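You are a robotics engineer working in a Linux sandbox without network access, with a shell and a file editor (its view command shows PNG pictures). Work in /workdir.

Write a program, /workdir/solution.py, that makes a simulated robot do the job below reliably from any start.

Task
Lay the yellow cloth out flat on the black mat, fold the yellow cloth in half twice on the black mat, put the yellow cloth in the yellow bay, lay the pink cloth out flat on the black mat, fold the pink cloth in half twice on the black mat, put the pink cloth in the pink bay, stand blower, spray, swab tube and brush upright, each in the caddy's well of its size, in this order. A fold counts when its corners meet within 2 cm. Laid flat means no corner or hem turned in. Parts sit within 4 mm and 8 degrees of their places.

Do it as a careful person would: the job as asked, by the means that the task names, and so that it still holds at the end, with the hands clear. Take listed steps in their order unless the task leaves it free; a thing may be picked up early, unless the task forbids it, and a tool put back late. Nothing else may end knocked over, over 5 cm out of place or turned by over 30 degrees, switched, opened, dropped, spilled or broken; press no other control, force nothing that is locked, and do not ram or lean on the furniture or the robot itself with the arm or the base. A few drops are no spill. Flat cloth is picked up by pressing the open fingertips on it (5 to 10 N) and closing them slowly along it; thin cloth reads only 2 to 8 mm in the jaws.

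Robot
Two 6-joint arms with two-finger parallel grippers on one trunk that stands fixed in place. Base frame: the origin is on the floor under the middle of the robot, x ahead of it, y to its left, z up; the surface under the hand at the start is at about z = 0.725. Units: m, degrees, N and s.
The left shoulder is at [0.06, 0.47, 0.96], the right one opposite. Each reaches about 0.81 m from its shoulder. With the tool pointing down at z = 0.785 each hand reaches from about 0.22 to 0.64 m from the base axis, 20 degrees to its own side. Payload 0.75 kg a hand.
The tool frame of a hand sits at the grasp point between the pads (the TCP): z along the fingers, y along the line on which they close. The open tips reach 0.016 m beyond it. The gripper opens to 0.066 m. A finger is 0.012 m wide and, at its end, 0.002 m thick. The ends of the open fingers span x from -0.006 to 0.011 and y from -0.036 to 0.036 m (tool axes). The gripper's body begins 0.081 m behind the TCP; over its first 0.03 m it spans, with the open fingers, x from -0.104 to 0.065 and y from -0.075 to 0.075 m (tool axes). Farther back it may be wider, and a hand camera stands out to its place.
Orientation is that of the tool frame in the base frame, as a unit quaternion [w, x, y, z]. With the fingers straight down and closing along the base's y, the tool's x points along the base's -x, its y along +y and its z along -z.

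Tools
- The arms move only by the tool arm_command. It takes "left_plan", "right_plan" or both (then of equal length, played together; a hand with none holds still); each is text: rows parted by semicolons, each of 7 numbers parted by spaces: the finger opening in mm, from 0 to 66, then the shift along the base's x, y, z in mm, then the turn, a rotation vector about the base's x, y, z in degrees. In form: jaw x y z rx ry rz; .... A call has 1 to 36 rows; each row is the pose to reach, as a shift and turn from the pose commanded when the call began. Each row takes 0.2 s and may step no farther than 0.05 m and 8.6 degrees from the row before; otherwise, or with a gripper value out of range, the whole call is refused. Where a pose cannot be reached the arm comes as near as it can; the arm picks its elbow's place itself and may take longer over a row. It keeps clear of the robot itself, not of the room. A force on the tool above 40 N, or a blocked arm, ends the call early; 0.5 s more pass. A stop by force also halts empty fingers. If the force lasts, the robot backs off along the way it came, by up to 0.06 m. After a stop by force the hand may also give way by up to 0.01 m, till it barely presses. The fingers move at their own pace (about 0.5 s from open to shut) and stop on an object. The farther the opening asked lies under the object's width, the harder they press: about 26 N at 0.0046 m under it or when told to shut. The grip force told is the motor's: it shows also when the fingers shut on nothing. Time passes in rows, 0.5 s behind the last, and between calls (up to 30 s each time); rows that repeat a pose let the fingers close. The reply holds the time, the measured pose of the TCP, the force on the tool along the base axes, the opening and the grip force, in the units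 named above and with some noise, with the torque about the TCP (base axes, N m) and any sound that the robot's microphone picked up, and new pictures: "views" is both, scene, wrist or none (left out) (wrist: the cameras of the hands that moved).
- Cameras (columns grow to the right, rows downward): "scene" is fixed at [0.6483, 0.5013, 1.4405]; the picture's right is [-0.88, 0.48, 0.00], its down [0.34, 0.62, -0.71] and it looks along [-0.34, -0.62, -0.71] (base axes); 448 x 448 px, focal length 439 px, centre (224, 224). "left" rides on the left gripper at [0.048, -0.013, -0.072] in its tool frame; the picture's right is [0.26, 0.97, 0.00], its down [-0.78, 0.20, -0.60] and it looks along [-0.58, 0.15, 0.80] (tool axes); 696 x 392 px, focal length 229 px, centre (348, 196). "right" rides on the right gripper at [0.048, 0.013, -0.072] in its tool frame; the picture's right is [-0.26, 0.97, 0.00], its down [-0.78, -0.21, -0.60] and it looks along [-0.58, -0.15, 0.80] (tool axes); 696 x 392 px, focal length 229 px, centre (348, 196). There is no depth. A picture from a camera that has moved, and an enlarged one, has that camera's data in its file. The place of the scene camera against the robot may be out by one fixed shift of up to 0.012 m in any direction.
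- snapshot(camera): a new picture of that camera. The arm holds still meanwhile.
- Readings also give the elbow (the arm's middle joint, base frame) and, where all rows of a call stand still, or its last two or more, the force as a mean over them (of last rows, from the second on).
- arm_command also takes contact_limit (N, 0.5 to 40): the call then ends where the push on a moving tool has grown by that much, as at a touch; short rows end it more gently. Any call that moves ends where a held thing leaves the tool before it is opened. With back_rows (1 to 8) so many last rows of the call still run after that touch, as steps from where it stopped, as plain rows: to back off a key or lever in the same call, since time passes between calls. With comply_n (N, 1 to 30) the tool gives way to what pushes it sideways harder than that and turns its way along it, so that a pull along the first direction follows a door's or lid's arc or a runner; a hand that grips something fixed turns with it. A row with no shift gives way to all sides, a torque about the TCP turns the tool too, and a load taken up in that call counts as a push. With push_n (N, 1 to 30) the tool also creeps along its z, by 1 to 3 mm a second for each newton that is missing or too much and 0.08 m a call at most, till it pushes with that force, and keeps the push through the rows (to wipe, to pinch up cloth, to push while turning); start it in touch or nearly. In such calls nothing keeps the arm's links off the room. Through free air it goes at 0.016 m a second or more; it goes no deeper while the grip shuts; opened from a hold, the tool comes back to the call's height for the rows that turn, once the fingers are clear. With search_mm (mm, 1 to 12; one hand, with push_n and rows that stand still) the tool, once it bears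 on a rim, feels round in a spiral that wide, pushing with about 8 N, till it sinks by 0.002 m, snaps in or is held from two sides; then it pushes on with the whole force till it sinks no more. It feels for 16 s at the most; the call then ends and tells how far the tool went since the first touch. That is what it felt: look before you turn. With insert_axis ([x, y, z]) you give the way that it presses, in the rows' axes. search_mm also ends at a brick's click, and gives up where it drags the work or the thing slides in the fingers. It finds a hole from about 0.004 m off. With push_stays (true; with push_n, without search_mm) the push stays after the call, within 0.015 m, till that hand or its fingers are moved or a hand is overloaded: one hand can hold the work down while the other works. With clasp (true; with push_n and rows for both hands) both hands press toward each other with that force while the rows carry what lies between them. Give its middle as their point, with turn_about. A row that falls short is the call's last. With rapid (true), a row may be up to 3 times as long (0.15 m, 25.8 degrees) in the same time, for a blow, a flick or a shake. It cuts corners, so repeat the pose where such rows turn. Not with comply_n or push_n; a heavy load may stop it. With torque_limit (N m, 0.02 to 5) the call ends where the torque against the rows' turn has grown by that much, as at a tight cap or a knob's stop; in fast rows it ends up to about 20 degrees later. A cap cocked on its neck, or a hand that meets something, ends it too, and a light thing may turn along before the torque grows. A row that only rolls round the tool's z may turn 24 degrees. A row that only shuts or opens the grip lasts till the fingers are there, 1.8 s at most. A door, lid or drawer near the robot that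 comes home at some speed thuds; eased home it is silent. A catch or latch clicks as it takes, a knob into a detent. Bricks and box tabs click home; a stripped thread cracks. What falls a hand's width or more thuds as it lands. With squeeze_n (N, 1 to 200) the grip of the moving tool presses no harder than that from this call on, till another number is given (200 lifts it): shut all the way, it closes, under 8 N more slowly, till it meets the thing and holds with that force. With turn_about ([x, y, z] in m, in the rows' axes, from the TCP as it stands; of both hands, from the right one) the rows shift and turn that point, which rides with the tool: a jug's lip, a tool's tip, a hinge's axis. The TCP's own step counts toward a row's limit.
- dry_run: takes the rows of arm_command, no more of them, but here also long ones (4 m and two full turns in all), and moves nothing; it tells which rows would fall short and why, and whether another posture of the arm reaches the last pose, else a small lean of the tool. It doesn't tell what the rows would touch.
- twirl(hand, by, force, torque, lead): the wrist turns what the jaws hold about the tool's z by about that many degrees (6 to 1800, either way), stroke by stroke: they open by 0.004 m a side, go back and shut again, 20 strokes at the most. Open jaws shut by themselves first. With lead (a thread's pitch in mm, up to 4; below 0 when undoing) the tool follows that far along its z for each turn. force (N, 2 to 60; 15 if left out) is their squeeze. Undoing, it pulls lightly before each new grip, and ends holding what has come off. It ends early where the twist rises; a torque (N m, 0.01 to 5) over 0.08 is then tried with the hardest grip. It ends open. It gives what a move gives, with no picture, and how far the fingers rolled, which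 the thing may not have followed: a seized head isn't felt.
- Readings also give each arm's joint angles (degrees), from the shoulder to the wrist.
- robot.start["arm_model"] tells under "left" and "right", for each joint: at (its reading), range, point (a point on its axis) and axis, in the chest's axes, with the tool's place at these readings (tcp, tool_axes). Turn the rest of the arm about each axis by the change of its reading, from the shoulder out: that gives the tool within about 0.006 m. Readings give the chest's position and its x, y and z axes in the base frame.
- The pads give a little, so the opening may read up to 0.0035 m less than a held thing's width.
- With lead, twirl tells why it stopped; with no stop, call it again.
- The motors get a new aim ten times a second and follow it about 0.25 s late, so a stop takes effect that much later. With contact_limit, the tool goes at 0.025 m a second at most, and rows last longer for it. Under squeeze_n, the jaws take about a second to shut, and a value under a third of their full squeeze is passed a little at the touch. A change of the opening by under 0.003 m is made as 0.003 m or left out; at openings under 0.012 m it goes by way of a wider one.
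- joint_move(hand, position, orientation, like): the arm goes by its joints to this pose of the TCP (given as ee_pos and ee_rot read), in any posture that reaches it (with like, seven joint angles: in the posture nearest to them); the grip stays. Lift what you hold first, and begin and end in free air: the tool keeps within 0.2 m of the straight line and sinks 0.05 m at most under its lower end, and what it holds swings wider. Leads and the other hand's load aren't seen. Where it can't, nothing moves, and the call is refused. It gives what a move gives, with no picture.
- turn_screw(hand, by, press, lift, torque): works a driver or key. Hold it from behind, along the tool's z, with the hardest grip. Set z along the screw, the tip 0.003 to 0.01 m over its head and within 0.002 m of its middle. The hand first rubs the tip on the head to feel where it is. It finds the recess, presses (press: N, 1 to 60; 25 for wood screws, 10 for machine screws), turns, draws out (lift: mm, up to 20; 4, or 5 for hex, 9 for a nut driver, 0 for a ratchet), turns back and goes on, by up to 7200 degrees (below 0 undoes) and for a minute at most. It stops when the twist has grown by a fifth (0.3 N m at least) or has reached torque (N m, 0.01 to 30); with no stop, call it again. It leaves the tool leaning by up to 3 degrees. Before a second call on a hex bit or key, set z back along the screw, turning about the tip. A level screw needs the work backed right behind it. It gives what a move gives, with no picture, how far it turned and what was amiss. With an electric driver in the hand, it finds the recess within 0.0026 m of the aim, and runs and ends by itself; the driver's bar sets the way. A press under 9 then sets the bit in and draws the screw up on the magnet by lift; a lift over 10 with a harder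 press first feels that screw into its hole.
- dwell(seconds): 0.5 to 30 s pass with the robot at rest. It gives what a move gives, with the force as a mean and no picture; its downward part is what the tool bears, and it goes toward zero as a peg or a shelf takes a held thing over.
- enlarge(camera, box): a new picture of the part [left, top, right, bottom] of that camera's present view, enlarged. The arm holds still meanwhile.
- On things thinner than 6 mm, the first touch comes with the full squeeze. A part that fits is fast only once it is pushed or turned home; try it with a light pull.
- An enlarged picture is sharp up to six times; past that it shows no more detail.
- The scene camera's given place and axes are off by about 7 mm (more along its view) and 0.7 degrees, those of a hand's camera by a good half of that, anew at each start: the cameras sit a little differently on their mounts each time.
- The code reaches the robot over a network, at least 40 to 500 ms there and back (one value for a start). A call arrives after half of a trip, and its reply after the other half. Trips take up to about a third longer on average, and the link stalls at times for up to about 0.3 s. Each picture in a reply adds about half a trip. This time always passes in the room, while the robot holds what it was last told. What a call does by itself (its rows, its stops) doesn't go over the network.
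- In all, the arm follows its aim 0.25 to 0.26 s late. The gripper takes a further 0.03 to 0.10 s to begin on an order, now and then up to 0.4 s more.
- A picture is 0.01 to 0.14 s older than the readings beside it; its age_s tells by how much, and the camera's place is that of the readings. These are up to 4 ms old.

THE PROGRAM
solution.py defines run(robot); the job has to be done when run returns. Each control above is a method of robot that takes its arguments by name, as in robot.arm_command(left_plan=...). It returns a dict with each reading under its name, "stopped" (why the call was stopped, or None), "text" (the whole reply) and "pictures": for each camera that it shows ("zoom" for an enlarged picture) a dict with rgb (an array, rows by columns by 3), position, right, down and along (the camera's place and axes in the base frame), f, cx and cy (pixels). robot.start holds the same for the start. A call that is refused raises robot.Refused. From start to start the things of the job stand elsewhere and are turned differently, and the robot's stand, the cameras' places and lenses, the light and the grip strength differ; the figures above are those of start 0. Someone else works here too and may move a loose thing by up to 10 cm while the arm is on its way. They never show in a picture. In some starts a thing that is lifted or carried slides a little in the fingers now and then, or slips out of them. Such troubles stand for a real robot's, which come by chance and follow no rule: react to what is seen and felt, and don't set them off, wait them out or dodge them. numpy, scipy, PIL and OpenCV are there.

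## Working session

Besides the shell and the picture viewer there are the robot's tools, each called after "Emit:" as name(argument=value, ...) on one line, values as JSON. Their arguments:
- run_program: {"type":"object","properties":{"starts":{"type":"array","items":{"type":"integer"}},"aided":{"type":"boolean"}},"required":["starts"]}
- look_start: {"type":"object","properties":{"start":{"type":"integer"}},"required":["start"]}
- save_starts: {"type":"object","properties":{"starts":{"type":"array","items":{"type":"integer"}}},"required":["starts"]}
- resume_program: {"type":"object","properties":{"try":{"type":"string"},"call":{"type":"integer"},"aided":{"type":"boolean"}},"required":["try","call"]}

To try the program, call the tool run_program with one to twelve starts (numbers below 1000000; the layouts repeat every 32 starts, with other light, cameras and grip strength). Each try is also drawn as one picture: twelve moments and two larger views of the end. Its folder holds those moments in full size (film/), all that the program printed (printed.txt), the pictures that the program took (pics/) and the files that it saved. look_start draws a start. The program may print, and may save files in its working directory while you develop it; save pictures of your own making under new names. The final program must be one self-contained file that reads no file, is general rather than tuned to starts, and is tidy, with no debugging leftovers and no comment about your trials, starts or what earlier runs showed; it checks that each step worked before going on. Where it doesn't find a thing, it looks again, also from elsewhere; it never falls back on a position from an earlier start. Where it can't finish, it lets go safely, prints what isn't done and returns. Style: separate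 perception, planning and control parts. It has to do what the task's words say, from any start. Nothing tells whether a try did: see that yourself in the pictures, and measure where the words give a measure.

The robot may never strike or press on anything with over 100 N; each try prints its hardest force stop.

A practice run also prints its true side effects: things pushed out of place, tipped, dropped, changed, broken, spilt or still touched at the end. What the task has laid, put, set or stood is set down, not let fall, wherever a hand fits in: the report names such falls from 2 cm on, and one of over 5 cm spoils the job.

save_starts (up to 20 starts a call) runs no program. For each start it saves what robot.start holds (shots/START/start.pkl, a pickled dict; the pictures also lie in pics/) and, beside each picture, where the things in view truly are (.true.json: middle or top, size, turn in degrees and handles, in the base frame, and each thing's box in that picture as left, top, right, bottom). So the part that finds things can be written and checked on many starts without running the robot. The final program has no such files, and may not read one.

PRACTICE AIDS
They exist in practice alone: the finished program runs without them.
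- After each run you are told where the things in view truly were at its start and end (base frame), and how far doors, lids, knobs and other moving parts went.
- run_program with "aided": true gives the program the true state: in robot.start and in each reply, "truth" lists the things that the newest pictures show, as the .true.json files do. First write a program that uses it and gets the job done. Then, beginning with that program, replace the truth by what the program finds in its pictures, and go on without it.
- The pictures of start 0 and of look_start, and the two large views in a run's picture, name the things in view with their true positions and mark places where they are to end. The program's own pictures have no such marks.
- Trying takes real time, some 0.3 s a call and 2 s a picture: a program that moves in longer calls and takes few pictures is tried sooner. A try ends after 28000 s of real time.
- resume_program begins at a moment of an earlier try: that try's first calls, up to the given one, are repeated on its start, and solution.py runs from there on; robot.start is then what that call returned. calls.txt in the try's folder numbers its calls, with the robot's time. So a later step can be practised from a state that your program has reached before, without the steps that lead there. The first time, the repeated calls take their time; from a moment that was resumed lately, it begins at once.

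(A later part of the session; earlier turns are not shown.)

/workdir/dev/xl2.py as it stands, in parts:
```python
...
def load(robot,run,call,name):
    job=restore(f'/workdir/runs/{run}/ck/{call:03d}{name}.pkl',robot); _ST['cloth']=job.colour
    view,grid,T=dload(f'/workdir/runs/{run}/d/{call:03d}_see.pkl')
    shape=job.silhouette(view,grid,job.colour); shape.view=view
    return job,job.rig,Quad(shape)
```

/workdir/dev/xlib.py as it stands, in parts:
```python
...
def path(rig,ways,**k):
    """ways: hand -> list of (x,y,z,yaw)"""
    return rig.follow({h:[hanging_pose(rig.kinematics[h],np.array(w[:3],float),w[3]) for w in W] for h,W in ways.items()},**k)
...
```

```bash
cd /workdir && cat src/d_control.py && cat dev/dbg.py && cat dev/xl2.py dev/x27.py dev/build.py
```

```text
# --------------------------------------------------------------------------------------
# Control: the arms and the cameras
# --------------------------------------------------------------------------------------
ROW_TIME = 0.2
JOINT_LAG = np.radians([0.12, 0.6, 0.3, 0.0, 0.0, 0.0])
TRIM_LIMIT = np.array([0.025] * 3 + [0.06] * 3)
STIFFNESS = 1400.0


class Unfinished(Exception):
    """A step of the job cannot be done."""


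class Rig:
    """Moves the hands to calibrated poses. It keeps track of the commanded pose, since the
    robot's rows count from there, and trims away what the soft joints lag behind it."""

    def __init__(self, robot):
        self.robot, self.reading = robot, robot.start
        chest = np.array(robot.start["chest position"])
        self.kinematics = {hand: Kinematics(robot.start["arm_model"][hand], chest) for hand in HANDS}
        self.calibration = Calibration(self.kinematics, robot.start)
        self.commanded = {hand: read_pose(self.reading, hand) for hand in HANDS}
        self.aim = {hand: self.pose(hand) for hand in HANDS}
        self.trim = {hand: np.zeros(6) for hand in HANDS}
        self.leaning = {hand: np.zeros(6) for hand in HANDS}
        self.adrift = set()
        self.samples = {hand: View(robot.start["pictures"][hand], hand, self.calibration, robot.start) for hand in HANDS}
        self.jaw = {hand: min(1000 * self.reading[hand + "_width"], FULL_OPEN) for hand in HANDS}

    def pose(self, hand):
        """Where the tool truly is."""
        return self.calibration.correction(hand, joint_angles(self.reading, hand)) @ read_pose(self.reading, hand)

    def width(self, hand):
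        return self.reading[hand + "_width"]

    def force(self, hand):
        return np.array(self.reading.get(hand + "_mean force", self.reading[hand + "_ft_force"]))

    def joints_for(self, hand, pose):
        return self.kinematics[hand].inverse(self.calibration.as_read(hand, pose))[0]

    def command_for(self, hand, pose):
        """The command that leads the pose by what the joints' friction will hold back."""
        arm, read = self.kinematics[hand], self.calibration.as_read(hand, pose)
        q = arm.inverse(read)[0]
        ahead = arm.forward(q + JOINT_LAG * self.leaning[hand]) @ arm.forward(q).inverse() @ read
        return Pose(ahead.p + self.trim[hand][:3], turn(self.trim[hand][3:]) @ ahead.R)

    def lean_into(self, hand, before, after):
        """Notes which way each joint last moves on the way between two poses."""
        share = max(0.0, 1 - 0.015 / max(norm(after.p - before.p), 0.002 * before.angle_to(after), 1e-6))
        change = self.joints_for(hand, after) - self.joints_for(hand, before.toward(after, share))
        self.leaning[hand] = np.clip(self.leaning[hand] + change / np.radians(0.2), -1, 1)

    def play(self, rows, **options):
        """Sends rows of (commanded pose, opening) for each hand. Gives why it stopped, if it did."""
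        count = len(next(iter(rows.values())))
        for first in range(0, count, 36):
            plans = {}
            for hand, part in rows.items():
                origin = self.commanded[hand]
                numbers = [(jaw, *(1000 * (pose.p - origin.p)), *np.degrees(turn_vector(pose.R @ origin.R.T)))
                           for pose, jaw in part[first:first + 36]]
                plans[hand + "_plan"] = "; ".join(" ".join(f"{v:.3f}" for v in row) for row in numbers)
            self.reading = self.robot.arm_command(**plans, **options)
            short = re.search(r"out of reach\D*(\d+)", self.reading["text"])
            last = first + int(short.group(1)) if short else min(first + 36, count)
            for hand, part in rows.items():
                self.commanded[hand], self.jaw[hand] = part[last - 1]
            if self.reading["stopped"] or short:
                dbg("STOP", self.reading["stopped"], self.reading["text"][:200].split("\ntime")[0])  #dbg
                for hand in rows:
                    self.aim[hand], self.trim[hand] = self.pose(hand), np.zeros(6)
                    if self.reading["stopped"] or hand + " hand out of reach" in self.reading["text"]:
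                        self.commanded[hand] = read_pose(self.reading, hand)
                self.adrift |= set(rows) if short else set()
                return self.reading["stopped"] or "out of reach"
        return None

    def follow(self, paths, speed=0.2, jaws=None, pause=0, **options):
        """Takes the hands together through their lists of poses, at `speed` at the most."""
        paths = {hand: path if isinstance(path, list) else [path] for hand, path in paths.items()}
        jaws = {**self.jaw, **(jaws or {})}
        marks, lengths = {hand: [self.commanded[hand]] for hand in paths}, [0.0]
        for goals in zip(*paths.values()):
            for hand, goal in zip(paths, goals):
                self.lean_into(hand, self.aim[hand], goal)
                self.aim[hand] = goal
            goals = {hand: self.command_for(hand, self.aim[hand]) for hand in paths}
            lengths.append(lengths[-1] + 1e-6 + max(
                max(norm(goal.p - marks[hand][-1].p) / min(speed * ROW_TIME, 0.048), marks[hand][-1].angle_to(goal) / 8.2)
                for hand, goal in goals.items()))
            for hand, goal in goals.items():
                marks[hand].append(goal)
        count = int(np.ceil(lengths[-1]))
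        shares = np.interp(np.linspace(0, lengths[-1], count + 1)[1:], lengths, np.arange(len(lengths)))
        legs = np.minimum(shares.astype(int), len(lengths) - 2)
        rows = {hand: [(poses[leg].toward(poses[leg + 1], share - leg), jaws[hand]) for leg, share in zip(legs, shares)]
                + [(poses[-1], jaws[hand])] * pause for hand, poses in marks.items()}
        return self.play(rows, **options)

    def recover(self, hand):
        """Gives a hand that fell short of a row, or whose wrist has flipped over, a known
        command again, in the posture that the plans assume."""
        if hand not in self.adrift and joint_angles(self.reading, hand)[4] > 0:
            return
        dbg("RECOVER", hand)  #dbg
        self.follow({hand: self.pose(hand).shifted(max(0.0, 0.87 - self.pose(hand).tip[2]) * UP)})
        like = np.insert(np.degrees(self.kinematics[hand].inverse(REST[hand])[0]), 2, 0.0)
        x, y, z, w = Rotation.from_matrix(REST[hand].R).as_quat()
        self.reading = self.robot.joint_move(hand=hand, position=REST[hand].p.tolist(), orientation=[w, x, y, z], like=like.tolist())
        self.commanded[hand], self.aim[hand], self.trim[hand] = read_pose(self.reading, hand), self.pose(hand), np.zeros(6)
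        self.adrift.discard(hand)

    def travel(self, goals, over=0.84, **options):
        """Takes empty hands to their goals: up to the height `over`, across by the joints,
        so that no wrist runs into its end, and down."""
        paths = {}
        for hand, goal in goals.items():
            self.recover(hand)
            start, end = (pose.shifted(max(0.0, over - pose.tip[2]) * UP) for pose in (self.aim[hand], goal))
            paths[hand] = joint_path(self.kinematics[hand], start, end) + [goal]
        for stage in in_turns(paths):
            stop = self.follow(stage, speed=0.24, **options)
            if stop:
                return stop
        return None

    def miss(self, hand):
        """Shift and turn from where the tool is to where it was aimed."""
        pose, aim = self.pose(hand), self.aim[hand]
        return np.concatenate([aim.p - pose.p, turn_vector(aim.R @ pose.R.T)])

    def settle(self, hands, within=0.0015, tries=4, axes=(1, 1, 1)):
        """Trims the command till the tools rest at their aims. Gives whether they do."""
        weights = np.array([*axes, 1, 1, 1], float)
        for _ in range(tries):
            off = [hand for hand in hands if norm(self.miss(hand)[:3] * axes) > within
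                   or norm(self.miss(hand)[3:]) > np.radians(1.5)]
            if not off:
                return True
            for hand in off:
                miss = weights * self.miss(hand)
                self.lean_into(hand, self.aim[hand].shifted(-miss[:3]), self.aim[hand])
                self.trim[hand] = np.clip(self.trim[hand] + 0.6 * miss, -TRIM_LIMIT, TRIM_LIMIT)
            if self.follow({hand: self.aim[hand] for hand in off}, pause=1):
                return False
        return all(norm(self.miss(hand)[:3] * axes) <= within for hand in hands)

    def grip(self, jaws, rows=1, **options):
        """Changes the openings evenly over so many rows; the hands hold still."""
        return self.play({hand: [(self.commanded[hand], self.jaw[hand] + (jaw - self.jaw[hand]) * (k + 1) / rows)
                                 for k in range(rows)] for hand, jaw in jaws.items()}, **options)

    def press(self, forces, deepest=0.014):
        """Lowers the hands, which are just over the surface, till each bears on it with its force."""
        sunk = {hand: 0.0 for hand in forces}
        for _ in range(5):
            steps = {hand: np.clip((force - self.force(hand)[2]) / STIFFNESS, -0.004, deepest - sunk[hand])
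                     for hand, force in forces.items()}
            steps = {hand: step for hand, step in steps.items() if abs(step) > 0.001}
            if not steps:
                break
            for hand, step in steps.items():
                sunk[hand] += step
                self.aim[hand] = self.aim[hand].shifted(-step * UP)
            self.play({hand: [(self.commanded[hand].shifted(-step * UP), self.jaw[hand])] * 3 for hand, step in steps.items()})

    def shift(self, shifts, **options):
        return self.follow({hand: self.aim[hand].shifted(shift) for hand, shift in shifts.items()}, **options)

    def rest(self, *hands):
        self.travel({hand: REST[hand] for hand in hands}, over=0.87)

    def approach(self, grasps):
        """Brings the open fingertips just over their places. Gives whether they got there."""
        staging = {hand: grasp.pose.shifted(0.06 * UP) for hand, grasp in grasps.items()}
        if len(grasps) == 2:
            apart = room_to_turn(staging)
            staging = {hand: within_reach(self.kinematics[hand], pose.shifted(apart[hand])) for hand, pose in staging.items()}
        idle = {hand: REST[hand] for hand in HANDS if hand not in grasps}
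        if self.travel({**staging, **idle}, over=0.81, jaws={hand: grasp.opening for hand, grasp in grasps.items()}):
            return False
        if self.follow({hand: [grasp.pose.shifted(height * UP) for height in (0.04, 0.022)] for hand, grasp in grasps.items()},
                       speed=0.1, pause=1):
            return False
        self.settle(grasps, 0.002, 3)
        return True

    def touch(self, grasps):
        """Presses the fingertips on their places. Gives whether they got there."""
        if not self.approach(grasps) or self.follow({h: g.pose.shifted(0.002 * UP) for h, g in grasps.items()}, speed=0.05, pause=2):
            return False
        self.press({hand: grasp.force for hand, grasp in grasps.items()})
        state(self, grasps, "pressed")  #dbg
        return True

    def stroke(self, grasps, opening, shares):
        """Slides the fingertips along the surface to another opening, by these shares of the way."""
        stop = self.play({hand: [(self.commanded[hand].shifted(share * grasp.drift), grasp.opening + share * (opening - grasp.opening))
                                 for share in shares] for hand, grasp in grasps.items()})
        if not stop:
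            self.aim.update({hand: self.aim[hand].shifted(grasp.drift) for hand, grasp in grasps.items()})
        return stop

    def take(self, grasps):
        """Presses the open fingertips on cloth and shuts them slowly. Gives the hands that hold it."""
        if not self.touch(grasps):
            return []
        if self.stroke(grasps, 0.0, (0.18, 0.36, 0.54, 0.7, 1.0, 1.0)):
            self.grip({hand: 0.0 for hand in grasps})
        dbg("closing error", {h: (mm(self.pose(h).tip - g.shut.tip), mm(g.drift)) for h, g in grasps.items()})  #dbg
        state(self, grasps, "shut")  #dbg
        return self.holding(grasps)

    def holding(self, hands):
        return [hand for hand in hands if self.width(hand) > 0.0008]

    def pursue(self, paths, **options):
        """Follows paths with cloth in the hands, also when it stirs in the fingers."""
        for _ in range(3):
            stop = self.follow(paths, **options)
            if not stop or "left" not in stop.replace("left hand", ""):
                break
            hand, path = next(iter(paths.items()))
            passed = np.argmin([norm(pose.p - self.aim[hand].p) for pose in path])
            paths = {hand: path[min(passed + 1, len(path) - 1):] for hand, path in paths.items()}
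        return stop

    def let_go(self, hands, opening=36.0):
        """Opens the hands and takes them up and apart."""
        self.grip({hand: max(opening, self.jaw[hand]) for hand in hands})
        self.withdraw(hands)

    def withdraw(self, hands):
        poses = {hand: self.aim[hand].shifted(0.06 * UP) for hand in hands}
        apart = room_to_turn(poses) if len(poses) == 2 else {hand: np.zeros(3) for hand in hands}
        self.follow({hand: [within_reach(self.kinematics[hand], pose.shifted(share * apart[hand])) for share in (0, 1)]
                     for hand, pose in poses.items()}, speed=0.15)

    def look(self, camera, box=None):
        """A new view of a camera, or of the part `box` of its picture, enlarged."""
        if box is None:
            picture = self.robot.snapshot(camera=camera)["pictures"][camera]
        else:
            picture = self.robot.enlarge(camera=camera, box=[int(v) for v in box])["pictures"]["zoom"]
        return View(picture, camera, self.calibration, self.reading)

    def face(self, hand, centre, cover, heights):
        """Has a hand's camera look down on a square of the table, with the other hand out of the way."""
        steps = np.linspace(-cover, cover, 7)
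        points = np.array([at_height(centre + np.array(offset), MAT_Z) for offset in itertools.product(steps, steps)])
        pose = viewing_pose(self.kinematics[hand], self.samples[hand], points, heights)
        self.travel({**REST, hand: pose}, over=0.87, jaws={hand: FULL_OPEN}, pause=2)

    def survey(self, hand, centre, cover, margin, heights=(0.48, 0.42, 0.36, 0.30)):
        """An enlarged view of a square of the table, and a plan of it with a margin."""
        self.face(hand, centre, cover, heights)
        grid = Grid(centre - cover - margin, centre + cover + margin, 0.001)
        return self.look_at(hand, grid.points(MAT_Z)[::10, ::10].reshape(-1, 3)), grid

    def look_at(self, hand, points):
        """An enlarged view of the part of a hand's picture that shows these points."""
        sample = self.samples[hand]
        pixels = sample.project(points, self.pose(hand) @ self.calibration.camera_in_tool(hand))[0]
        size = np.array(sample.rgb.shape[1::-1])
        low = np.clip(pixels.min(axis=0), 0, size - 40)
        return self.look(hand, [*low, *np.clip(pixels.max(axis=0), low + 40, size)])
import pickle, time, os, traceback
np.set_printoptions(precision=4,suppress=True,linewidth=200)
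_ST={'n':0,'log':[],'truth':{},'t':0,'img':0}
def dbg(*a):
    with open('dbg.txt','a') as f: print(f"[{_ST['n']} {_ST['t']:.0f}s]",*a,file=f)
def dimg(name,im):
    _ST['img']+=1
    os.makedirs('d',exist_ok=True); cv2.imwrite(f"d/{_ST['n']:03d}_{name}.png",im[...,::-1] if im.ndim==3 else im)
def dsave(name,obj):
    os.makedirs('d',exist_ok=True); pickle.dump(obj,open(f"d/{_ST['n']:03d}_{name}.pkl",'wb'))
def _truth(r):
    T=r.get('truth')
    if isinstance(T,dict): T=T.get('things',[])
    for t in T or []: _ST['truth'][t['name']]=t
def truth(n): return _ST['truth'].get(n)
class Tap:
    def __init__(s,robot): s._r=robot; s.start=robot.start; s.Refused=robot.Refused; _truth(robot.start)
    def __getattr__(s,n):
        f=getattr(s._r,n)
        def g(**k):
            t=time.time()
            try: r=f(**k)
            except Exception as e:
                _ST['n']+=1; dbg('REFUSED',n,e); raise
            _ST['n']+=1; _ST['t']=r.get('time',_ST['t']); _truth(r)
            _ST['log'].append((_ST['n'],n,k,{a:b for a,b in r.items() if a!='pictures'},time.time()-t))
            return r
        return g
def checkpoint(obj,name=''):
    """state for resume_program"""
    rig=obj.rig if hasattr(obj,'rig') else obj
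    robot=rig.robot; rig.robot=None
    os.makedirs('ck',exist_ok=True); pickle.dump((obj,_ST['n'],_ST['truth']),open(f"ck/{_ST['n']:03d}{name}.pkl",'wb')); rig.robot=robot
class _U(pickle.Unpickler):
    def find_class(s,m,n):
        if n in globals() and isinstance(globals()[n],type) and not m.startswith(('numpy','scipy','builtins')): return globals()[n]
        return super().find_class(m,n)
def dload(f): return _U(open(f,'rb')).load()
def restore(f,robot):
    obj,_ST['n'],T=dload(f); _ST['truth'].update(T); rig=obj.rig if hasattr(obj,'rig') else obj
    rig.robot=robot
    return obj
def wrap_run(f):
    def run(robot):
        import sys,types
        m=sys.modules.get(Pose.__module__)
        if m is None or getattr(m,'Pose',None) is not Pose:
            m=types.ModuleType(Pose.__module__); m.__dict__.update(globals()); sys.modules[Pose.__module__]=m
        t=time.time()
        try: f(Tap(robot))
        except Exception:
            dbg(traceback.format_exc()); raise
        finally:
            dbg('real time %.0f cpu %.0f'%(time.time()-t,time.process_time())); pickle.dump(_ST['log'],open('log.pkl','wb'))
    return run
def mm(v): return np.round(np.array(v,float)*1000,1).tolist()
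def state(rig,hs,name): dbg(name,{h:(np.round(rig.pose(h).tip*1000).astype(int).tolist(),rig.force(h).round(1).tolist(),mm(rig.width(h))) for h in hs})
def true_corners(rig,colour=None):
    t=truth((colour or _ST.get('cloth','yellow'))+' cloth'); m=truth('black mat')
    if not t or not m: return None
    c=np.array(t['own_corners']); x,y,a=rig.calibration.values['mat','place']
    c[:,:2]=(c[:,:2]-m['top'][:2])@about_z(np.degrees(a))[:2,:2].T+[x,y]; return c
def spread_of(colour):
    t=truth(colour+' cloth')
    if t:
        c=np.array(t['own_corners']); c=c[np.argsort(c[:,2])]; dbg('REL',np.round((c-c[0])[1:]*1000).astype(int).tolist(),'max %.0f'%(1000*max(norm(a-b) for a in c for b in c)),t['centre'],t['top_z'])
def report(job,S):
    t=truth(job.colour+' cloth'); _ST['tc']=true_corners(job.rig,job.colour)
    dbg('see',job.colour,'area %.2f'%(S.area/CLOTH_SIDE**2),*(('open',t['lies_open'],'top',t['top_z']) if t else ()))
    if t and S.area<0.58*CLOTH_SIDE**2:
        c=np.array(t['own_corners']); D=sorted((norm(c[i]-c[j]),i,j) for i in range(4) for j in range(i))
        if D[5][0]<0.06: spread_of(job.colour)
        elif D[1][0]<0.05: dbg('PAIRS',[np.round((c[i]-c[j])*np.sign(c[i][2]-c[j][2])*1000).astype(int).tolist() for _,i,j in D[:2]])
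    dsave('see',(S.view,S.grid,dict(_ST['truth'])))
def draw(S,view,name,marks=(),dots=()):
    g=Grid(S.centre-0.2,S.centre+0.2,0.001); im,k=g.sample(view,view.rgb,CLOTH_Z); im[~k]//=3; im=im.copy()
    P=lambda p: tuple(int(round(v)) for v in g.cells(p)[::-1])
    for c in S.corners:
        cv2.putText(im,f'{c.angle:.0f}/{c.crookedness*1000:.1f}',P(c.point-0.016*c.inward+[0.004,-0.025]),0,0.42,(0,200,255),1)
    if _ST.get('tc') is not None:
        for i,c in enumerate(_ST['tc']): cv2.circle(im,P(c),4,(0,255,0),2)
    for a,b in marks: cv2.line(im,P(a),P(b),(255,0,0),3)
    for p in dots: cv2.circle(im,P(p),3,(255,255,255),-1)
    dimg(name,im)
def show(S,name,grasps,handles=None):
    draw(S,S.view,name,[g.fingertips for g in grasps.values()],[h.point for h in (handles or {}).values()])
    if grasps: dbg(name,{h:'yaw %.0f lean %.0f'%(wrap(g.yaw),np.degrees(np.arccos(-g.pose.R[2,2]))) for h,g in grasps.items()})
def variant():
    m=re.search(r'start(\d+)',os.getcwd()); return int(m.group(1))
def runno(): return int(os.getcwd().split('/')[-1][:3])
ITEM_NAMES={'blower':'air blower','spray':'screen spray','swab tube':'swab tube','brush':'dusting brush'}
def item_truth(item):
    t=truth(ITEM_NAMES[item.name]); c=truth('cleaning caddy')
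    if not t or not c: return None
    a=c['yaw']+90; d=about_z(-a)@(np.array(t['centre'])-c['centre'])+[-item.well_x,-0.026-WELL_ROW,0]
    return 'true',mm(d[:2]),'foot',mm(t['foot_top_z'][0]),'tilt',t['tilt']
def item_error(rig,item,pose,well=None):
    t=truth(ITEM_NAMES[item.name]); c=truth('cleaning caddy')
    if not t or not c: return None
    if well is not None: return item_truth(item)
    C=rig.calibration.place('caddy'); p=C.apply(about_z(-c['yaw']-90)@(np.array(t['centre'])-c['centre'])+[0,-0.026,0])
    return np.round(1000*(pose.p-p)[:2]).astype(int).tolist()
def outlined(view,item,pose,well=None):
    im=np.clip(view.rgb*1.4,0,255).astype(np.uint8).copy()
    if pose is not None:
        for p in view.project(pose.apply(Figure(view,item,pose).edges()[0]))[0]: cv2.circle(im,tuple(int(round(v)) for v in np.clip(p,-1e4,1e4)),1,(255,255,0),-1)
    if well is not None:
        for r in (item.bore,item.bore+WELL_RIM):
            for a in range(0,360,10): cv2.circle(im,tuple(int(round(v)) for v in view.project(at_height(well+r*direction(a),CADDY_TOP))[0]),1,(255,0,255),-1)
    return im
def offsets(job,q,name=''):
    c=true_corners(job.rig,job.colour); out=[]
    if c is None: return
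    for i,p in enumerate(c):
        k=int(np.argmin(np.linalg.norm(q.corners-p[:2],axis=1))); sx=[1,-1,-1,1][k]; sy=[1,1,-1,-1][k]
        out.append((k,i,'%s%d(%3d,%3d,%2d)'%(['nr','fr','fl','nl'][k],i,1000*sx*(p[0]-q.corners[k][0]),1000*sy*(p[1]-q.corners[k][1]),1000*(p[2]-.728))))
    dbg('OFF',name,' '.join(o[2] for o in sorted(out)),np.round(q.lengths*1000).astype(int))
def peek(rig,name,hand='right',at=None):
    v=rig.look_at(hand,(rig.pose(hand).tip if at is None else at)+np.array(list(itertools.product((-.035,.035),(-.04,.04),(0,)))))
    dsave(name,v); dimg(name,cv2.resize(np.clip(v.rgb*1.5,0,255).astype(np.uint8),(400,int(400*v.rgb.shape[0]/v.rgb.shape[1])),interpolation=cv2.INTER_AREA))
import glob
def load(robot,run,call,name):
    job=restore(f'/workdir/runs/{run}/ck/{call:03d}{name}.pkl',robot); _ST['cloth']=job.colour
    view,grid,T=dload(f'/workdir/runs/{run}/d/{call:03d}_see.pkl')
    shape=job.silhouette(view,grid,job.colour); shape.view=view
    return job,job.rig,Quad(shape)
exec(open('/workdir/dev/xl2.py').read())
def trial(job,strip,opening,tilt,force,outside,drift):
    rig=job.rig; hand='right'; arm=rig.kinematics[hand]; inward=strip.inward(0)
    first,_=strip.shape.section(strip.middle_of(0)+0.02*inward,inward,0.04)
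    edge=at_height(strip.middle_of(0)+(0.02+first)*inward,MAT_Z)
    middle = edge + at_height((opening / 2000 - outside) * inward, opening / 2000 * np.sin(np.radians(tilt)))
    grasp=grasps_at(arm, middle, inward, opening, tilt, at_height(drift * inward, edge[2] - middle[2]), force)[0]; G={hand:grasp}
    dbg('TRIAL',opening,tilt,force,outside,drift); c0=true_corners(rig)
    rig.take(G); peek(rig,'shut')
    here=rig.aim[hand]
    rig.follow({hand:[here.shifted(np.array([0,0.005,0.015])),here.shifted(np.array([0,0.03,0.04]))]},speed=0.08,pause=1); peek(rig,'up')
    c=true_corners(rig); dbg('MOVED',[mm(a-b) for a,b in zip(c,c0) if b[1]<strip.centre[1]])
    back=rig.pose(hand).tip[:2]
    rig.follow({hand:[here.shifted(np.array([0,0.0,0.02])),here.shifted(np.array([0,-0.012,0.016]))]},speed=0.08,pause=1)
    rig.grip({hand:18.0})
    rig.follow({hand:[here.shifted(np.array([0,-0.047,0.018])),here.shifted(np.array([0,-0.05,0.07]))]},speed=0.08)
    strip=Quad(job.find(0.14)); offsets(job,strip); show(strip.shape,'back',{})
    return strip
def run(robot):
    job,rig,strip=load(robot,'050_start25',132,'strip')
    P=[(52,12,6,0.005,0.01),(44,18,6,0.005,0.01),(36,8,6,0.006,0.01),(60,16,6,0.005,0.01)]
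    for p in P: strip=trial(job,strip,*p)
"""build.py [exp file]: dev build keeps #dbg lines; 'final' strips them"""
import sys,glob,re
src=''.join(open(f).read() for f in sorted(glob.glob('/workdir/src/*.py')))
mode=sys.argv[1] if len(sys.argv)>1 else 'dev'
if mode=='final':
    out='\n'.join(l for l in src.split('\n') if not l.rstrip().endswith('#dbg'))
    open('/workdir/solution.py','w').write(out)
else:
    out=src+'\n\n'+open('/workdir/dev/dbg.py').read()
    open('/workdir/dev/sol.py','w').write(out)
    if mode=='lib': sys.exit()
    if mode!='dev': out+='\n\n'+open(mode).read()
    out+='\n\nrun=wrap_run(run)\n'
    open('/workdir/solution.py','w').write(out)
```

```bash
cd /workdir && cat src/b_perception2.py && cat src/c_planning.py
```

```text
# --------------------------------------------------------------------------------------
# Perception: the cloths
# --------------------------------------------------------------------------------------
@dataclass
class Corner:
    """A convex point of a silhouette, with the directions in which its two edges leave it."""

    point: np.ndarray
    ahead: np.ndarray
    behind: np.ndarray
    crookedness: float
    index: int

    @property
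    def inward(self):
        return unit(self.ahead + self.behind)

    @property
    def angle(self):
        return float(np.degrees(np.arccos(np.clip(self.ahead @ self.behind, -1, 1))))


def fit_line(points):
    """Middle, direction (from the first point to the last) and scatter of points on a line."""
    middle = points.mean(axis=0)
    _, spread, axes = np.linalg.svd(points - middle, full_matrices=False)
    return middle, axes[0] * np.sign(axes[0] @ (points[-1] - points[0])), spread[1] / np.sqrt(len(points))


def crossing(a, along_a, b, along_b):
    return a + along_a * np.linalg.lstsq(np.stack([along_a, -along_b], axis=1), b - a, rcond=None)[0][0]


class Silhouette:
    """The shape of a cloth seen from above. Its rim runs anticlockwise, a point each mm."""

    def __init__(self, grid, mask, known):
        self.grid, self.mask = grid, mask
        cells = max(cv2.findContours(mask.astype(np.uint8), cv2.RETR_EXTERNAL, cv2.CHAIN_APPROX_NONE)[0], key=len)[:, 0, ::-1]
        unknown = cv2.dilate(np.pad(~known, 1, constant_values=True).astype(np.uint8), np.ones((7, 7), np.uint8))[1:-1, 1:-1]
        self.hidden = float(unknown[cells[:, 0], cells[:, 1]].sum() * grid.step)
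        rim = ndimage.gaussian_filter1d(grid.places(cells), 1.5, axis=0, mode="wrap")
        if np.sum(rim[:, 0] * np.roll(rim[:, 1], -1) - rim[:, 1] * np.roll(rim[:, 0], -1)) < 0:
            rim = rim[::-1]
        run = np.concatenate([[0], np.cumsum(np.linalg.norm(np.diff(rim, axis=0), axis=1))])
        self.rim = np.stack([np.interp(np.arange(0, run[-1], 0.001), run, rim[:, k]) for k in (0, 1)], axis=1)
        self.area = float(mask.sum() * grid.step ** 2)
        self.centre = grid.places(np.argwhere(mask).mean(axis=0))
        self.corners = self.find_corners()

    def stretch(self, first, last):
        """The rim's points from one index to another, in that order."""
        return self.rim[np.arange(first, last, 1 if last > first else -1) % len(self.rim)]

    def find_corners(self, arm=22):
        ahead, behind = np.roll(self.rim, -arm, axis=0) - self.rim, self.rim - np.roll(self.rim, arm, axis=0)
        bend = np.arctan2(behind[:, 0] * ahead[:, 1] - behind[:, 1] * ahead[:, 0], (behind * ahead).sum(axis=1))
        peaks = (bend == ndimage.maximum_filter1d(bend, 2 * arm + 1, mode="wrap")) & (bend > np.radians(24))
        corners = []
        for index in np.flatnonzero(peaks):
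            (a, ahead, off_a), (b, behind, off_b) = (fit_line(self.stretch(index + 5 * way, index + 40 * way)) for way in (1, -1))
            point = crossing(a, ahead, b, behind)
            blunt = norm(point - self.rim[index])
            corners.append(Corner(point if blunt < 0.005 else self.rim[index], ahead, behind,
                                  max(off_a, off_b, 0.2 * blunt), int(index)))
        return corners

    def inward(self, index, arm=25):
        """The direction into the cloth at a point of the rim."""
        return left_of(unit(self.rim[(index + arm) % len(self.rim)] - self.rim[index - arm]))

    def covers(self, places):
        cells = np.moveaxis(self.grid.cells(places), -1, 0)
        return ndimage.map_coordinates(self.mask.astype(np.uint8), cells.reshape(2, -1), order=0).reshape(cells.shape[1:]) > 0

    def section(self, place, along, reach):
        """From where to where the cloth lies on a line through `place`, within `reach` of it."""
        steps = np.arange(-reach, reach, 0.001)
        runs, count = ndimage.label(self.covers(place + steps[:, None] * along))
        if not count:
            return 0.0, 0.0
        run = steps[runs == runs[np.where(runs > 0, np.abs(steps), np.inf).argmin()]]
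        return float(run[0]), float(run[-1])

    def extent(self, along):
        return float((self.rim @ along).min()), float((self.rim @ along).max())


def over_caddy(caddy, places, margin):
    """Whether places lie within a margin round the caddy, whose frame is given."""
    local = (np.asarray(places)[..., :2] - caddy.p[:2]) @ caddy.R[:2, :2]
    return np.all((local > CADDY_BOX[0] - margin) & (local < CADDY_BOX[1] + margin), axis=-1)


def largest_patch(mask):
    mask = ndimage.binary_fill_holes(cv2.morphologyEx(mask.astype(np.uint8), cv2.MORPH_OPEN, np.ones((3, 3), np.uint8)))
    patches, count = ndimage.label(mask)
    return patches == 1 + np.bincount(patches.ravel(), minlength=2)[1:].argmax()


def cloth_silhouette(view, colour, grid, z=CLOTH_Z, barred=False):
    """The largest patch of the colour outside the barred cells, or None."""
    strength, known = grid.sample(view, colour_strength(view.rgb, colour), z)
    allowed = known & ~np.asarray(barred)
    core = largest_patch((strength > 0.12) & allowed)
    if core.sum() * grid.step ** 2 < 0.003:
        return None
    distance = ndimage.distance_transform_edt(~core) * grid.step
    around = np.median(np.clip(strength[(distance > 0.005) & (distance < 0.015)], -0.12, 0.05))
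    mask = (strength > (np.median(strength[core]) + around) / 2) & allowed & (distance < 0.02)
    return Silhouette(grid, largest_patch(mask), known)


class Quad:
    """The four straight sides that fit a silhouette best. The corners run near right, far
    right, far left, near left; side k leads from corner k to the next."""

    def __init__(self, shape):
        self.shape = shape
        box = cv2.boxPoints(cv2.minAreaRect((1000 * shape.rim).astype(np.float32))).astype(float) / 1000
        box = box[np.argsort([wrap(heading(corner - box.mean(axis=0))) for corner in box])]
        sides = [self.fit_side(start, end) for start, end in zip(box, np.roll(box, -1, axis=0))]
        self.corners = np.array([crossing(*sides[k - 1], *sides[k]) for k in range(4)])
        self.centre = self.corners.mean(axis=0)
        self.sides = np.roll(self.corners, -1, axis=0) - self.corners
        self.lengths = np.linalg.norm(self.sides, axis=1)
        depth = np.min([(shape.rim - corner) @ left_of(unit(side)) for corner, side in zip(self.corners, self.sides)], axis=0)
        from_corners = np.linalg.norm(shape.rim - self.corners[:, None], axis=2)
        self.dent, self.bulge = float(depth[from_corners.min(axis=0) > 0.03].max(initial=0.0)), float(-depth.min())
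        self.blunts = from_corners.min(axis=1)
        self.blunt = float(self.blunts.max())
        self.skew = abs(norm(self.corners[2] - self.corners[0]) - norm(self.corners[3] - self.corners[1]))

    def fit_side(self, start, end):
        along = unit(end - start)
        run, depth = (self.shape.rim - start) @ along, (self.shape.rim - start) @ left_of(along)
        near = (run > 0.015) & (run < norm(end - start) - 0.015) & (depth < 0.035)
        if near.sum() < 10:
            return start, along
        line = np.array([0.0, np.median(depth[near])])
        for _ in range(8):
            line = np.polyfit(run[near], depth[near], 1, w=1 / np.hypot(0.002, depth[near] - np.polyval(line, run[near])))
        return start + line[1] * left_of(along), unit(along + line[0] * left_of(along))

    def middle_of(self, side):
        return self.corners[side] + self.sides[side] / 2

    def rim_at(self, side):
        """The point of the true rim by the middle of a side."""
        inside = self.middle_of(side) + 0.02 * self.inward(side)
        return inside + self.shape.section(inside, self.inward(side), 0.04)[0] * self.inward(side)

    def inward(self, side):
        return left_of(unit(self.sides[side]))

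    def margin_on(self, frame, size):
        """How far the cloth keeps inside a rectangle of that size round a frame."""
        return float((size / 2 - np.abs((self.shape.rim - frame.p[:2]) @ frame.R[:2, :2])).min())


# --------------------------------------------------------------------------------------
# Planning: poses from which to look
# --------------------------------------------------------------------------------------
REST = {"left": Pose(np.array([0.37, 0.49, 1.04]), tool_axes(0)), "right": Pose(np.array([0.37, -0.53, 1.04]), tool_axes(0))}


def radial(arm, place):
    """Heading from the arm's shoulder to a place."""
    return heading(np.asarray(place)[:2] - arm.shoulder[:2])


def within_reach(arm, pose):
    """The pose, drawn toward the shoulder and away from the trunk as far as it takes to reach it."""
    for _ in range(40):
        if arm.off_trunk(pose) < 0:
            pose = pose.shifted([0.005, 0.0, 0.0])
        elif arm.inverse(pose)[1] < 0.015:
            pose = pose.shifted(at_height(-0.01 * direction(radial(arm, pose.p)), 0.0))
        else:
            break
    return pose


def joint_path(arm, start, end, count=8):
    """Poses on the way on which the joints turn evenly, never lower than its ends."""
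    start, end = within_reach(arm, start), within_reach(arm, end)
    first, last = arm.inverse(start)[0], arm.inverse(end)[0]
    poses = [arm.forward(first + share * (last - first)) for share in np.linspace(0, 1, count)]
    return [pose.shifted(max(0.0, min(start.tip[2], end.tip[2]) - pose.tip[2]) * UP) for pose in poses]


def hands_gap(one, other):
    """The least distance between two hands at these poses."""
    apart = np.linalg.norm(one.apply(HAND_BALLS[:, :3])[:, None] - other.apply(HAND_BALLS[:, :3]), axis=2)
    return float((apart - HAND_BALLS[:, 3] - HAND_BALLS[:, 3:]).min())


def in_turns(paths):
    """Two hands' paths as stages: together, or one after the other if they would come too near."""
    if len(paths) < 2:
        return [paths]
    left, right = (paths[hand] for hand in HANDS)
    choices = [(zip(left, right), [paths]),
               ([(pose, right[0]) for pose in left] + [(left[-1], pose) for pose in right], [{"left": left}, {"right": right}]),
               ([(left[0], pose) for pose in right] + [(pose, right[-1]) for pose in left], [{"right": right}, {"left": left}])]
    return max(choices, key=lambda choice: min(0.06, *(hands_gap(*pair) for pair in choice[0])))[1]


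def room_to_turn(poses):
    """Shifts that take two hands so far apart that each can turn freely."""
    across = at_height(poses["left"].p - poses["right"].p, 0.0)
    shift = max(0.0, 0.34 - norm(across)) / 2 * unit(across)
    return {"left": shift, "right": -shift}


def calibration_poses(arm, target):
    """Poses that show the target with the arm's joints at well varied angles."""
    outward = radial(arm, target)
    table = [(0, 5, 0, 0.32), (40, 22, 90, 0.30), (-10, 25, 40, 0.20), (-50, 25, -30, 0.27), (-35, 25, -90, 0.31),
             (5, 22, -100, 0.21), (50, 12, -160, 0.27), (15, 28, 0, 0.33), (-30, 10, 150, 0.24)]
    poses = []
    for yaw, lean, toward, distance in table:
        axes = tool_axes(outward + yaw, lean, outward + toward)
        poses.append(within_reach(arm, Pose(at_height(target, TABLE_Z) - distance * axes[:, 2], axes)))
    return poses


def viewing_pose(arm, sample, points, heights=(0.48, 0.42, 0.36, 0.30)):
    """The pose whose camera sees most of the points past the open fingers, and most
    squarely from above. `sample` is any view of that camera with open fingers."""
    free, camera = sample.free(8), sample.calibration.camera_in_tool(sample.camera)
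    free[:6] = free[-6:] = free[:, :6] = free[:, -6:] = False
    middle, size = points.mean(axis=0), np.array(free.shape[::-1]) - 1
    outward, found = radial(arm, middle), []
    sights = [np.append((np.array([column, row]) - sample.centre) / sample.f, 1.0)
              for column in (250, 300, 350, 400, 450) for row in (60, 90, 120, 160)]
    for yaw, lean in itertools.product(range(-60, 61, 20), range(-10, 41, 10)):
        axes = tool_axes(outward + yaw, lean, outward)
        for sight, height in itertools.product(sights, heights):
            ray = unit(axes @ camera.R @ sight)
            if ray[2] < -0.6:
                eye = Pose(middle + ray * height / ray[2], axes @ camera.R)
                columns, rows = np.clip(sample.project(points, eye)[0], 0, size).astype(int).T
                merit = 4 * free[rows, columns].mean() - np.arccos(-ray[2]) - 0.001 * abs(yaw) - 0.2 * height
                found.append((merit, eye))
    for _, eye in sorted(found, key=lambda entry: -entry[0]):
        if arm.reaches(eye @ camera.inverse()):
            return eye @ camera.inverse()
    raise Unfinished("no pose was found from which to look")
```

```bash
cd /workdir && cat dev/t17.py && python3 dev/t17.py 057 | cut -c1-170
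```

```text
"""per-stage true corner offsets against the fitted quad"""
import sys,glob; sys.path.insert(0,'/workdir/dev')
from sol import *; from sol import _ST
for r in sys.argv[1:]:
 for d in sorted(glob.glob('/workdir/runs/'+r+'*')):
  for ck in sorted(glob.glob(d+'/ck/*.pkl')):
    n=ck.split('/')[-1]; call,name=n[:3],n[3:-4]
    if name=='bay': continue
    job,_,T=dload(ck); f=f'{d}/d/{call}_see.pkl'
    if not os.path.exists(f): continue
    v,g,T=dload(f); q=Quad(job.silhouette(v,g,job.colour)); _ST['truth'].update(T); c=true_corners(job.rig,job.colour)
    out=[]
    for i,p in enumerate(c):
        k=int(np.argmin(np.linalg.norm(q.corners-p[:2],axis=1))); sx=[1,-1,-1,1][k]; sy=[1,1,-1,-1][k]
        out.append((k,i,'%s%d(%3d,%3d,%2d)'%(['nr','fr','fl','nl'][k],i,1000*sx*(p[0]-q.corners[k][0]),1000*sy*(p[1]-q.corners[k][1]),1000*(p[2]-.728))))
    print(d.split('start')[1],job.colour[0],name.ljust(6),' '.join(o[2] for o in sorted(out)),np.round(q.lengths*1000).astype(int))
401 y flat   nr2( -2,  1, 0) fr1(  7,  8, 0) fl0(  5,  1, 1) nl3(  0,  2, 1) [246 256 243 258]
401 y strip  fr1( 31, 15, 2) fr2( 16,  1,12) fl0( 22,  1, 4) fl3(  6,  4, 0) [140 263 134 253]
401 y packet fl0( 12,  5, 2) fl1( 18,  6,16) fl2( -1,  5,10) fl3( -5, 11, 0) [145 129 129 131]
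401 p flat   nr3(  4,  2, 3) fr0( 16,  6,18) fl1(  3,  5,10) nl2(  3,  1, 0) [250 256 261 258]
401 p strip  fr0( 34,  4,19) fr3( 10, 20,12) fl1(  1, 27,12) fl2( 15,  4, 5) [131 280 130 255]
401 p packet fl1( 55,  7, 3) fl2( 70,-13, 4) fl3( 18, 71, 0) nl0( 83, -2, 0) [148 149 181 147]
402 y flat   nr0(  1,  3, 0) fr1(  8,  2, 2) fl2(  7,  1, 0) nl3(  0,  4, 0) [253 256 263 259]
402 y strip  fr0( 18,  0, 8) fr1( 13,  5, 9) fl2(  7,  3,13) fl3( 11,  7, 6) [129 264 130 251]
402 y packet fl0( 17,  4,13) fl1(  9,  1, 6) fl2(  0, 13, 2) fl3(  1, 20, 0) [133 134 132 131]
402 p flat   nr2( -2,  5,15) fr1(  2,  6, 0) fl0(  3,  3, 3) nl3( -2,  4, 2) [252 262 242 258]
402 p strip  fr1(  6, 21,13) fr2( 11,  3, 0) fl0( 25,  2, 5) fl3( 11, 17,12) [133 276 129 257]
402 p packet fl0( 22,  3, 5) fl1(  4, 24,12) fl2( 11, 22,25) fl3(  1, 22,10) [135 145 135 131]
403 y flat   nr3( -3,  3, 1) fr0(  3,  2, 0) fl1(  3, -1, 2) nl2(  5,  0, 0) [250 256 262 256]
403 y strip  fr0( 29,  3, 1) fr3(  9, 15,12) fl1(  2, 17, 4) fl2(  7,  0, 1) [135 272 129 254]
403 y packet fr3(-16, 31, 0) fl0( 20, -2, 4) fl1( -6, 25, 4) fl2( -2,  7, 1) [151 187 125 149]
403 p flat   nr1(  0,  2, 4) fr0(  4,  4, 8) fl3(  7,  1, 9) nl2(  2,  2, 9) [262 260 258 257]
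403 p strip  fr0(  7,  3, 9) fr1(  9,  4, 0) fl2(  6,  2, 0) fl3( 12,  6,15) [131 263 128 258]
403 p packet fl0(  2,  4, 2) fl1(  4, 17,13) fl2(  5, 11, 0) fl3(  7, 10, 2) [137 140 136 133]
404 y flat   nr3(  2,  4, 1) fr0(  6,  0, 0) fl1(  3,  3, 2) nl2(  2,  2, 3) [248 256 260 260]
404 y strip  fr0( 35,  0, 0) fr3( 19, 17,15) fl1(  3, 20, 5) fl2(  8,  2, 2) [133 275 129 254]
404 y packet fr3(-15, 25, 2) fl0( 37,  8,22) fl1(  0, 21, 6) fl2(  5,  2, 2) [162 213 130 111]
404 p flat   nr2(  0,  2, 8) fr1(  5,  3, 2) fl0(  4,  1, 2) nl3(  0,  1, 0) [256 259 261 256]
404 p strip  fr1(  7,  3,10) fr2( 10,  1, 0) fl0(  7,  3, 4) fl3(  8,  3, 1) [131 262 134 257]
404 p packet fl0(  4, 21, 2) fl1(  5,  0, 0) fl2(  8,  4,13) fl3(  3, 23, 0) [137 137 132 138]
405 y flat   nr2(  0,  2, 0) fr1(  2,  0, 0) fl0(  1, 12,13) nl3(  0,  4, 0) [257 252 256 257]
405 y strip  fr1(  4,  8, 6) fr2( 10,  2, 5) fl0(  2,  8,15) fl3(  6,  6,13) [132 256 130 255]
405 y packet fl0(  0,  4,15) fl1(  3,  3,16) fl2( 18,  2,17) fl3(  3,  4,11) [133 123 130 131]
405 p flat   nr2(  0,  0, 1) fr1(  7,  2, 0) fl0(  4,  3, 6) nl3(  0,  6, 9) [256 261 258 259]
405 p strip  fr1( 30,  0, 0) fr2( 11, 12,12) fl0(  5, 15,15) fl3( 21, 15, 0) [133 270 130 256]
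405 p packet fl0( -1, 22,10) fl1( 21,  4, 5) fl2( -2, 24, 9) fl3( 13, 24, 0) [134 141 133 128]
409 y flat   nr1( -3,  1, 0) fr2( 13,  0, 0) fl3( 23, 14, 0) nl0( -2,  2,11) [264 262 255 258]
409 y strip  fr1(  1, 19, 0) fr2( 29,  2, 0) fl0(  2,  2, 5) fl3( -2, 20, 0) [135 278 124 254]
409 y packet fr1(-18, 31, 0) fl0( -2,  2, 6) fl2( 52,-12, 5) fl3( -6, 20, 0) [150 197 122 124]
409 p flat   nr2(  4,  1, 1) fr1(  2,  1, 0) fl0(  0,  1, 4) nl3(  0,  0, 4) [254 257 256 257]
409 p strip  fr1( 15,  3, 8) fr2( 21,  1, 7) fl0(  7,  6, 7) fl3( 21, 19, 0) [133 265 136 257]
409 p packet fr2(  0, 48, 0) fl0(-31,  0, 4) fl1(-21,  1, 5) fl3(-18, 13, 0) [175 214  99 141]
410 y flat   nr1( -1,  0, 0) fr0( 11,  3, 9) fl3(  3,  3, 0) nl2( -1,  3, 5) [255 257 253 259]
410 y strip  fr0( 23,  7,11) fr1(  4, 12, 4) fl2(  4,  2, 0) fl3(  3, 12, 1) [130 269 129 256]
410 y packet fr1(  4, 20, 3) fl0( 31, -2, 4) fl2(  0,  7, 0) fl3(  0, 16, 1) [140 186 128 126]
410 p flat   nr2( -1,  1, 0) fr1(  4,  2, 0) fl0(  3,  1, 4) nl3(  0,  6, 7) [254 255 257 263]
410 p strip  fr1( 15,  8,22) fr2( 26,  1,13) fl0(  5,  0, 6) fl3(  6,  2, 0) [135 261 132 256]
410 p packet fr2(-24, 44, 0) fl0(  2,  1, 6) fl1( 14,  6, 5) fl3(  3,  3, 0) [151 192 131 134]
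```

```bash
cd /workdir && cat dev/crop.py dev/seq.py dev/pk.py; ls runs | tr '\n' ' ' | cut -c1-3000; ls runs/057_start401 runs/057_start401/d | tr '\n' ' '; python3 -c "
import json;d=json.load(open('shots/0/pics/000_scene.true.json')) if __import__('os').path.exists('shots/0/pics/000_scene.true.json') else None
print(d)" | cut -c1-2500
```

```text
"""crop.py mm_per_px cols pkl... : rectified crops around the cloth"""
import sys,glob; sys.path.insert(0,'/workdir/dev')
from sol import *
step=float(sys.argv[1]); cols=int(sys.argv[2]); ims=[]; half=float(os.environ.get('HALF',0.15))
for a in sys.argv[3:]:
  for f in sorted(glob.glob('/workdir/runs/'+a+'*.pkl')):
    z,g,T=dload(f)[:3]; best=None
    for col in ('yellow','pink'):
        S=cloth_silhouette(z,col,g)
        if S and (best is None or norm(S.centre-(g.low+g.high)/2)<norm(best.centre-(g.low+g.high)/2)): best=S; colour=col
    G=Grid(best.centre-half,best.centre+half,step/1000); im,k=G.sample(z,z.rgb,CLOTH_Z); n=int(2000*half/step)-1
    im=np.clip(im*(200/np.percentile(im.max(2)[G.sample(z,colour_strength(z.rgb,colour),CLOTH_Z)[0]>0.2],80)),0,255).astype(np.uint8)
    t=T.get(colour+' cloth')
    if t:
        c=np.array(t['own_corners']); x,y,a=z.calibration.values['mat','place']; c[:,:2]=(c[:,:2]-T['black mat']['top'][:2])@about_z(np.degrees(a))[:2,:2].T+[x,y]
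        for p in c: u=G.cells(p)[::-1].round().astype(int); cv2.circle(im,tuple(map(int,u)),3,(0,255,0),1); cv2.putText(im,'%d'%round(1000*p[2]-727),tuple(map(int,u+[-14,-4])),0,0.4,(0,255,255),1)
    cv2.putText(im,f.split('_start')[1].replace('/d/',' ')[:-4]+(' %.2f'%t['lies_open'] if t else ''),(2,12),0,0.45,(0,255,255),1); ims.append(im[:n,:n])
while len(ims)%cols: ims.append(ims[0]*0)
cv2.imwrite('/workdir/view/a.png',np.vstack([np.hstack(ims[i:i+cols]) for i in range(0,len(ims),cols)])[...,::-1])
"""seq.py size cols imgpat RUN... : pictures of each run in sequence, wrapped"""
import cv2,glob,numpy as np,sys,re
H=int(sys.argv[1]); cols=int(sys.argv[2]); rows=[]
for n in sys.argv[4:]:
  for r in sorted(glob.glob(f'/workdir/runs/{n}*')):
    ims=[]
    for f in sorted(glob.glob(r+'/d/*.png')):
        if not re.search(sys.argv[3],f.split('/')[-1]): continue
        im=cv2.imread(f); m=min(im.shape[:2]); im=im[(im.shape[0]-m)//2:,(im.shape[1]-m)//2:][:m,:m]; im=cv2.resize(im,(H,H),interpolation=cv2.INTER_AREA)
        cv2.putText(im,r.split('start')[-1]+' '+f.split('/')[-1][:-4],(2,11),0,0.4,(255,255,0),1); ims.append(im)
    if len(ims)<=cols//2: rows+=ims
    else:
        while len(rows)%cols: rows.append(np.zeros((H,H,3),np.uint8))
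        rows+=ims
while len(rows)%cols: rows.append(np.zeros((H,H,3),np.uint8))
cv2.imwrite('/workdir/view/a.png',np.vstack([np.hstack(rows[i:i+cols]) for i in range(0,len(rows),cols)]))
"""pk.py scale cols RUN:name:index ... : pick debug pictures"""
import cv2,glob,numpy as np,sys
s=float(sys.argv[1]); cols=int(sys.argv[2]); ims=[]
for a in sys.argv[3:]:
    r,n,k=(a.split(':')+[''])[:3]; fs=sorted(glob.glob(f'/workdir/runs/{r}/d/*{n}*.png')) if not n.startswith('pics') else sorted(glob.glob(f'/workdir/runs/{r}/{n}*.png'))
    for f in (fs if k=='' else [fs[int(i)] for i in k.split(',') if -len(fs)<=int(i)<len(fs)]):
        im=cv2.resize(cv2.imread(f),None,fx=s,fy=s,interpolation=cv2.INTER_AREA); cv2.putText(im,f.split('start')[1].replace('/d/',' ')[:-4],(2,12),0,0.45,(0,255,255),1); ims.append(im)
H,W=max(i.shape[0] for i in ims),max(i.shape[1] for i in ims); ims=[np.pad(i,((0,H-i.shape[0]),(0,W-i.shape[1]),(0,0))) for i in ims]
while len(ims)%cols: ims.append(ims[0]*0)
cv2.imwrite('/workdir/view/a.png',np.vstack([np.hstack(ims[i:i+cols]) for i in range(0,len(ims),cols)]))
003_start0 004_start0 004_start14 004_start32 005_start0 006_start0 007_start0 008_start0 009_start0 010_start100 010_start101 010_start102 010_start103 010_start104 010_start105 011_start102 012_start102 013_start102 014_start200 014_start201 014_start202 014_start203 014_start204 014_start205 015_start200 016_start200 017_start200 018_start200 019_start200 020_start200 021_start200 022_start200 023_start200 024_start200 025_start200 026_start200 027_start200 028_start200 029_start200 030_start200 031_start200 032_start200 033_start200 034_start200 035_start200 036_start200 037_start200 038_start200 039_start200 040_start200 041_start200 042_start200 043_start300 043_start301 043_start302 043_start303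 043_start304 043_start305 044_start0 044_start1 044_start2 044_start3 045_start0 046_start1 046_start13 046_start16 046_start2 046_start24 046_start31 047_start1 047_start13 047_start24 047_start31 048_start1 048_start4 048_start5 048_start6 048_start7 048_start8 049_start10 049_start11 049_start12 049_start15 049_start17 049_start9 050_start18 050_start19 050_start20 050_start21 050_start22 050_start23 050_start25 050_start26 051_start25 052_start19 053_start19 054_start19 055_start25 056_start19 057_start400 057_start401 057_start402 057_start403 057_start404 057_start405 057_start409 057_start410 
runs/057_start401: calls.txt ck d dbg.txt film film.png log.pkl pics printed.txt solution.py  runs/057_start401/d: 044_see.pkl 044_spread.png 066_see.pkl 066_spread.png 087_see.pkl 087_spread.png 106_see.pkl 106_spread.png 122_see.pkl 122_spread.png 142_see.pkl 142_spread.png 165_hidden.png 167_see.pkl 167_smooth.png 180_hidden.png 182_fold1.png 182_see.pkl 198_see.pkl 198_strip.png 209_lift2.pkl 209_lift2.png 216_packet.png 216_see.pkl 228_bay.pkl 228_bay.png 232_drag.png 232_see.pkl 250_hidden.png 252_see.pkl 252_spread.png 266_see.pkl 266_spread.png 287_see.pkl 287_spread.png 308_see.pkl 308_spread.png 326_see.pkl 326_spread.png 340_see.pkl 340_spread.png 352_see.pkl 352_spread.png 377_see.pkl 377_spread.png 398_fold1.png 398_see.pkl 414_see.pkl 414_strip.png 423_lift2.pkl 423_lift2.png 430_packet.png 430_see.pkl 445_bay.pkl 445_bay.png {'time_s': 0.0, 'things': [{'name': 'yellow cloth', 'centre': [0.483, 0.14, 0.74], 'corners': [[0.585, 0.089, 0.746], [0.572, 0.178, 0.756], [0.478, 0.23, 0.727], [0.381, 0.099, 0.726]], 'top_z': 0.776, 'own_corners': [[0.381, 0.099, 0.726], [0.451, 0.147, 0.726], [0.557, 0.076, 0.727], [0.478, 0.23, 0.727]], 'lies_open': 0.29, 'box': [136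, 310, 254, 397]}, {'name': 'black mat', 'top': [0.45, -0.1, 0.727], 'size': [0.326, 0.306], 'yaw': -90.0}, {'name': 'yellow bay', 'top': [0.396, -0.37, 0.729], 'size': [0.164, 0.164], 'yaw': -90.0}, {'name': 'pink cloth', 'centre': [0.42, 0.263, 0.741], 'corners': [[0.458, 0.194, 0.749], [0.509, 0.29, 0.745], [0.363, 0.324, 0.74], [0.335, 0.236, 0.728]], 'top_z': 0.764, 'own_corners': [[0.429, 0.337, 0.726], [0.504, 0.282, 0.726], [0.403, 0.32, 0.729], [0.329, 0.294, 0.726]], 'lies_open': 0.27, 'box': [227, 354, 335, 439]}, {'name': 'pink bay', 'top': [0.564, -0.37, 0.729], 'size': [0.164, 0.164], 'yaw': -90.0}, {'name': 'air blower', 'centre': [0.353, -0.566, 0.777], 'size': [0.038, 0.038, 0.104], 'yaw': 75.0, 'tilt': 0, 'foot_top_z': [0.725, 0.829], 'box': [125, 110, 140, 137]}, {'name': 'screen spray', 'centre': [0.422, -0.59, 0.777], 'size': [0.032, 0.032, 0.104], 'yaw': 162.0, 'tilt': 0, 'foot_top_z': [0.725, 0.829], 'box': [97, 102, 114, 139]}, {'name': 'swab tube', 'centre': [0.586, -0.548, 0.764], 'size': [0.026, 0.026, 0.078], 'yaw': 168.0, 'tilt': 0, 'foot_top_z': [0.725, 0.803], 'box': [40, 133, 58, 164]}, {'name': 'dusting brush', 'centre': [0.493, -0.572, 0.769], 'size': [0.021, 0.021, 0.088], 'yaw': -78.0, 'tilt': 0, 'foot_top_z': [0.725, 0.813], 'box': [74, 117, 89, 148]}, {'name': 'cleaning caddy', 'centre': [0.48, -0.396, 0.739], 'size': [0.223, 0.34, 0.028], 'yaw': -90.0, 'tilt': 0, 'foot_top_z': [0.725, 0.753], 'box': [33, 142, 189, 231]}]}
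```

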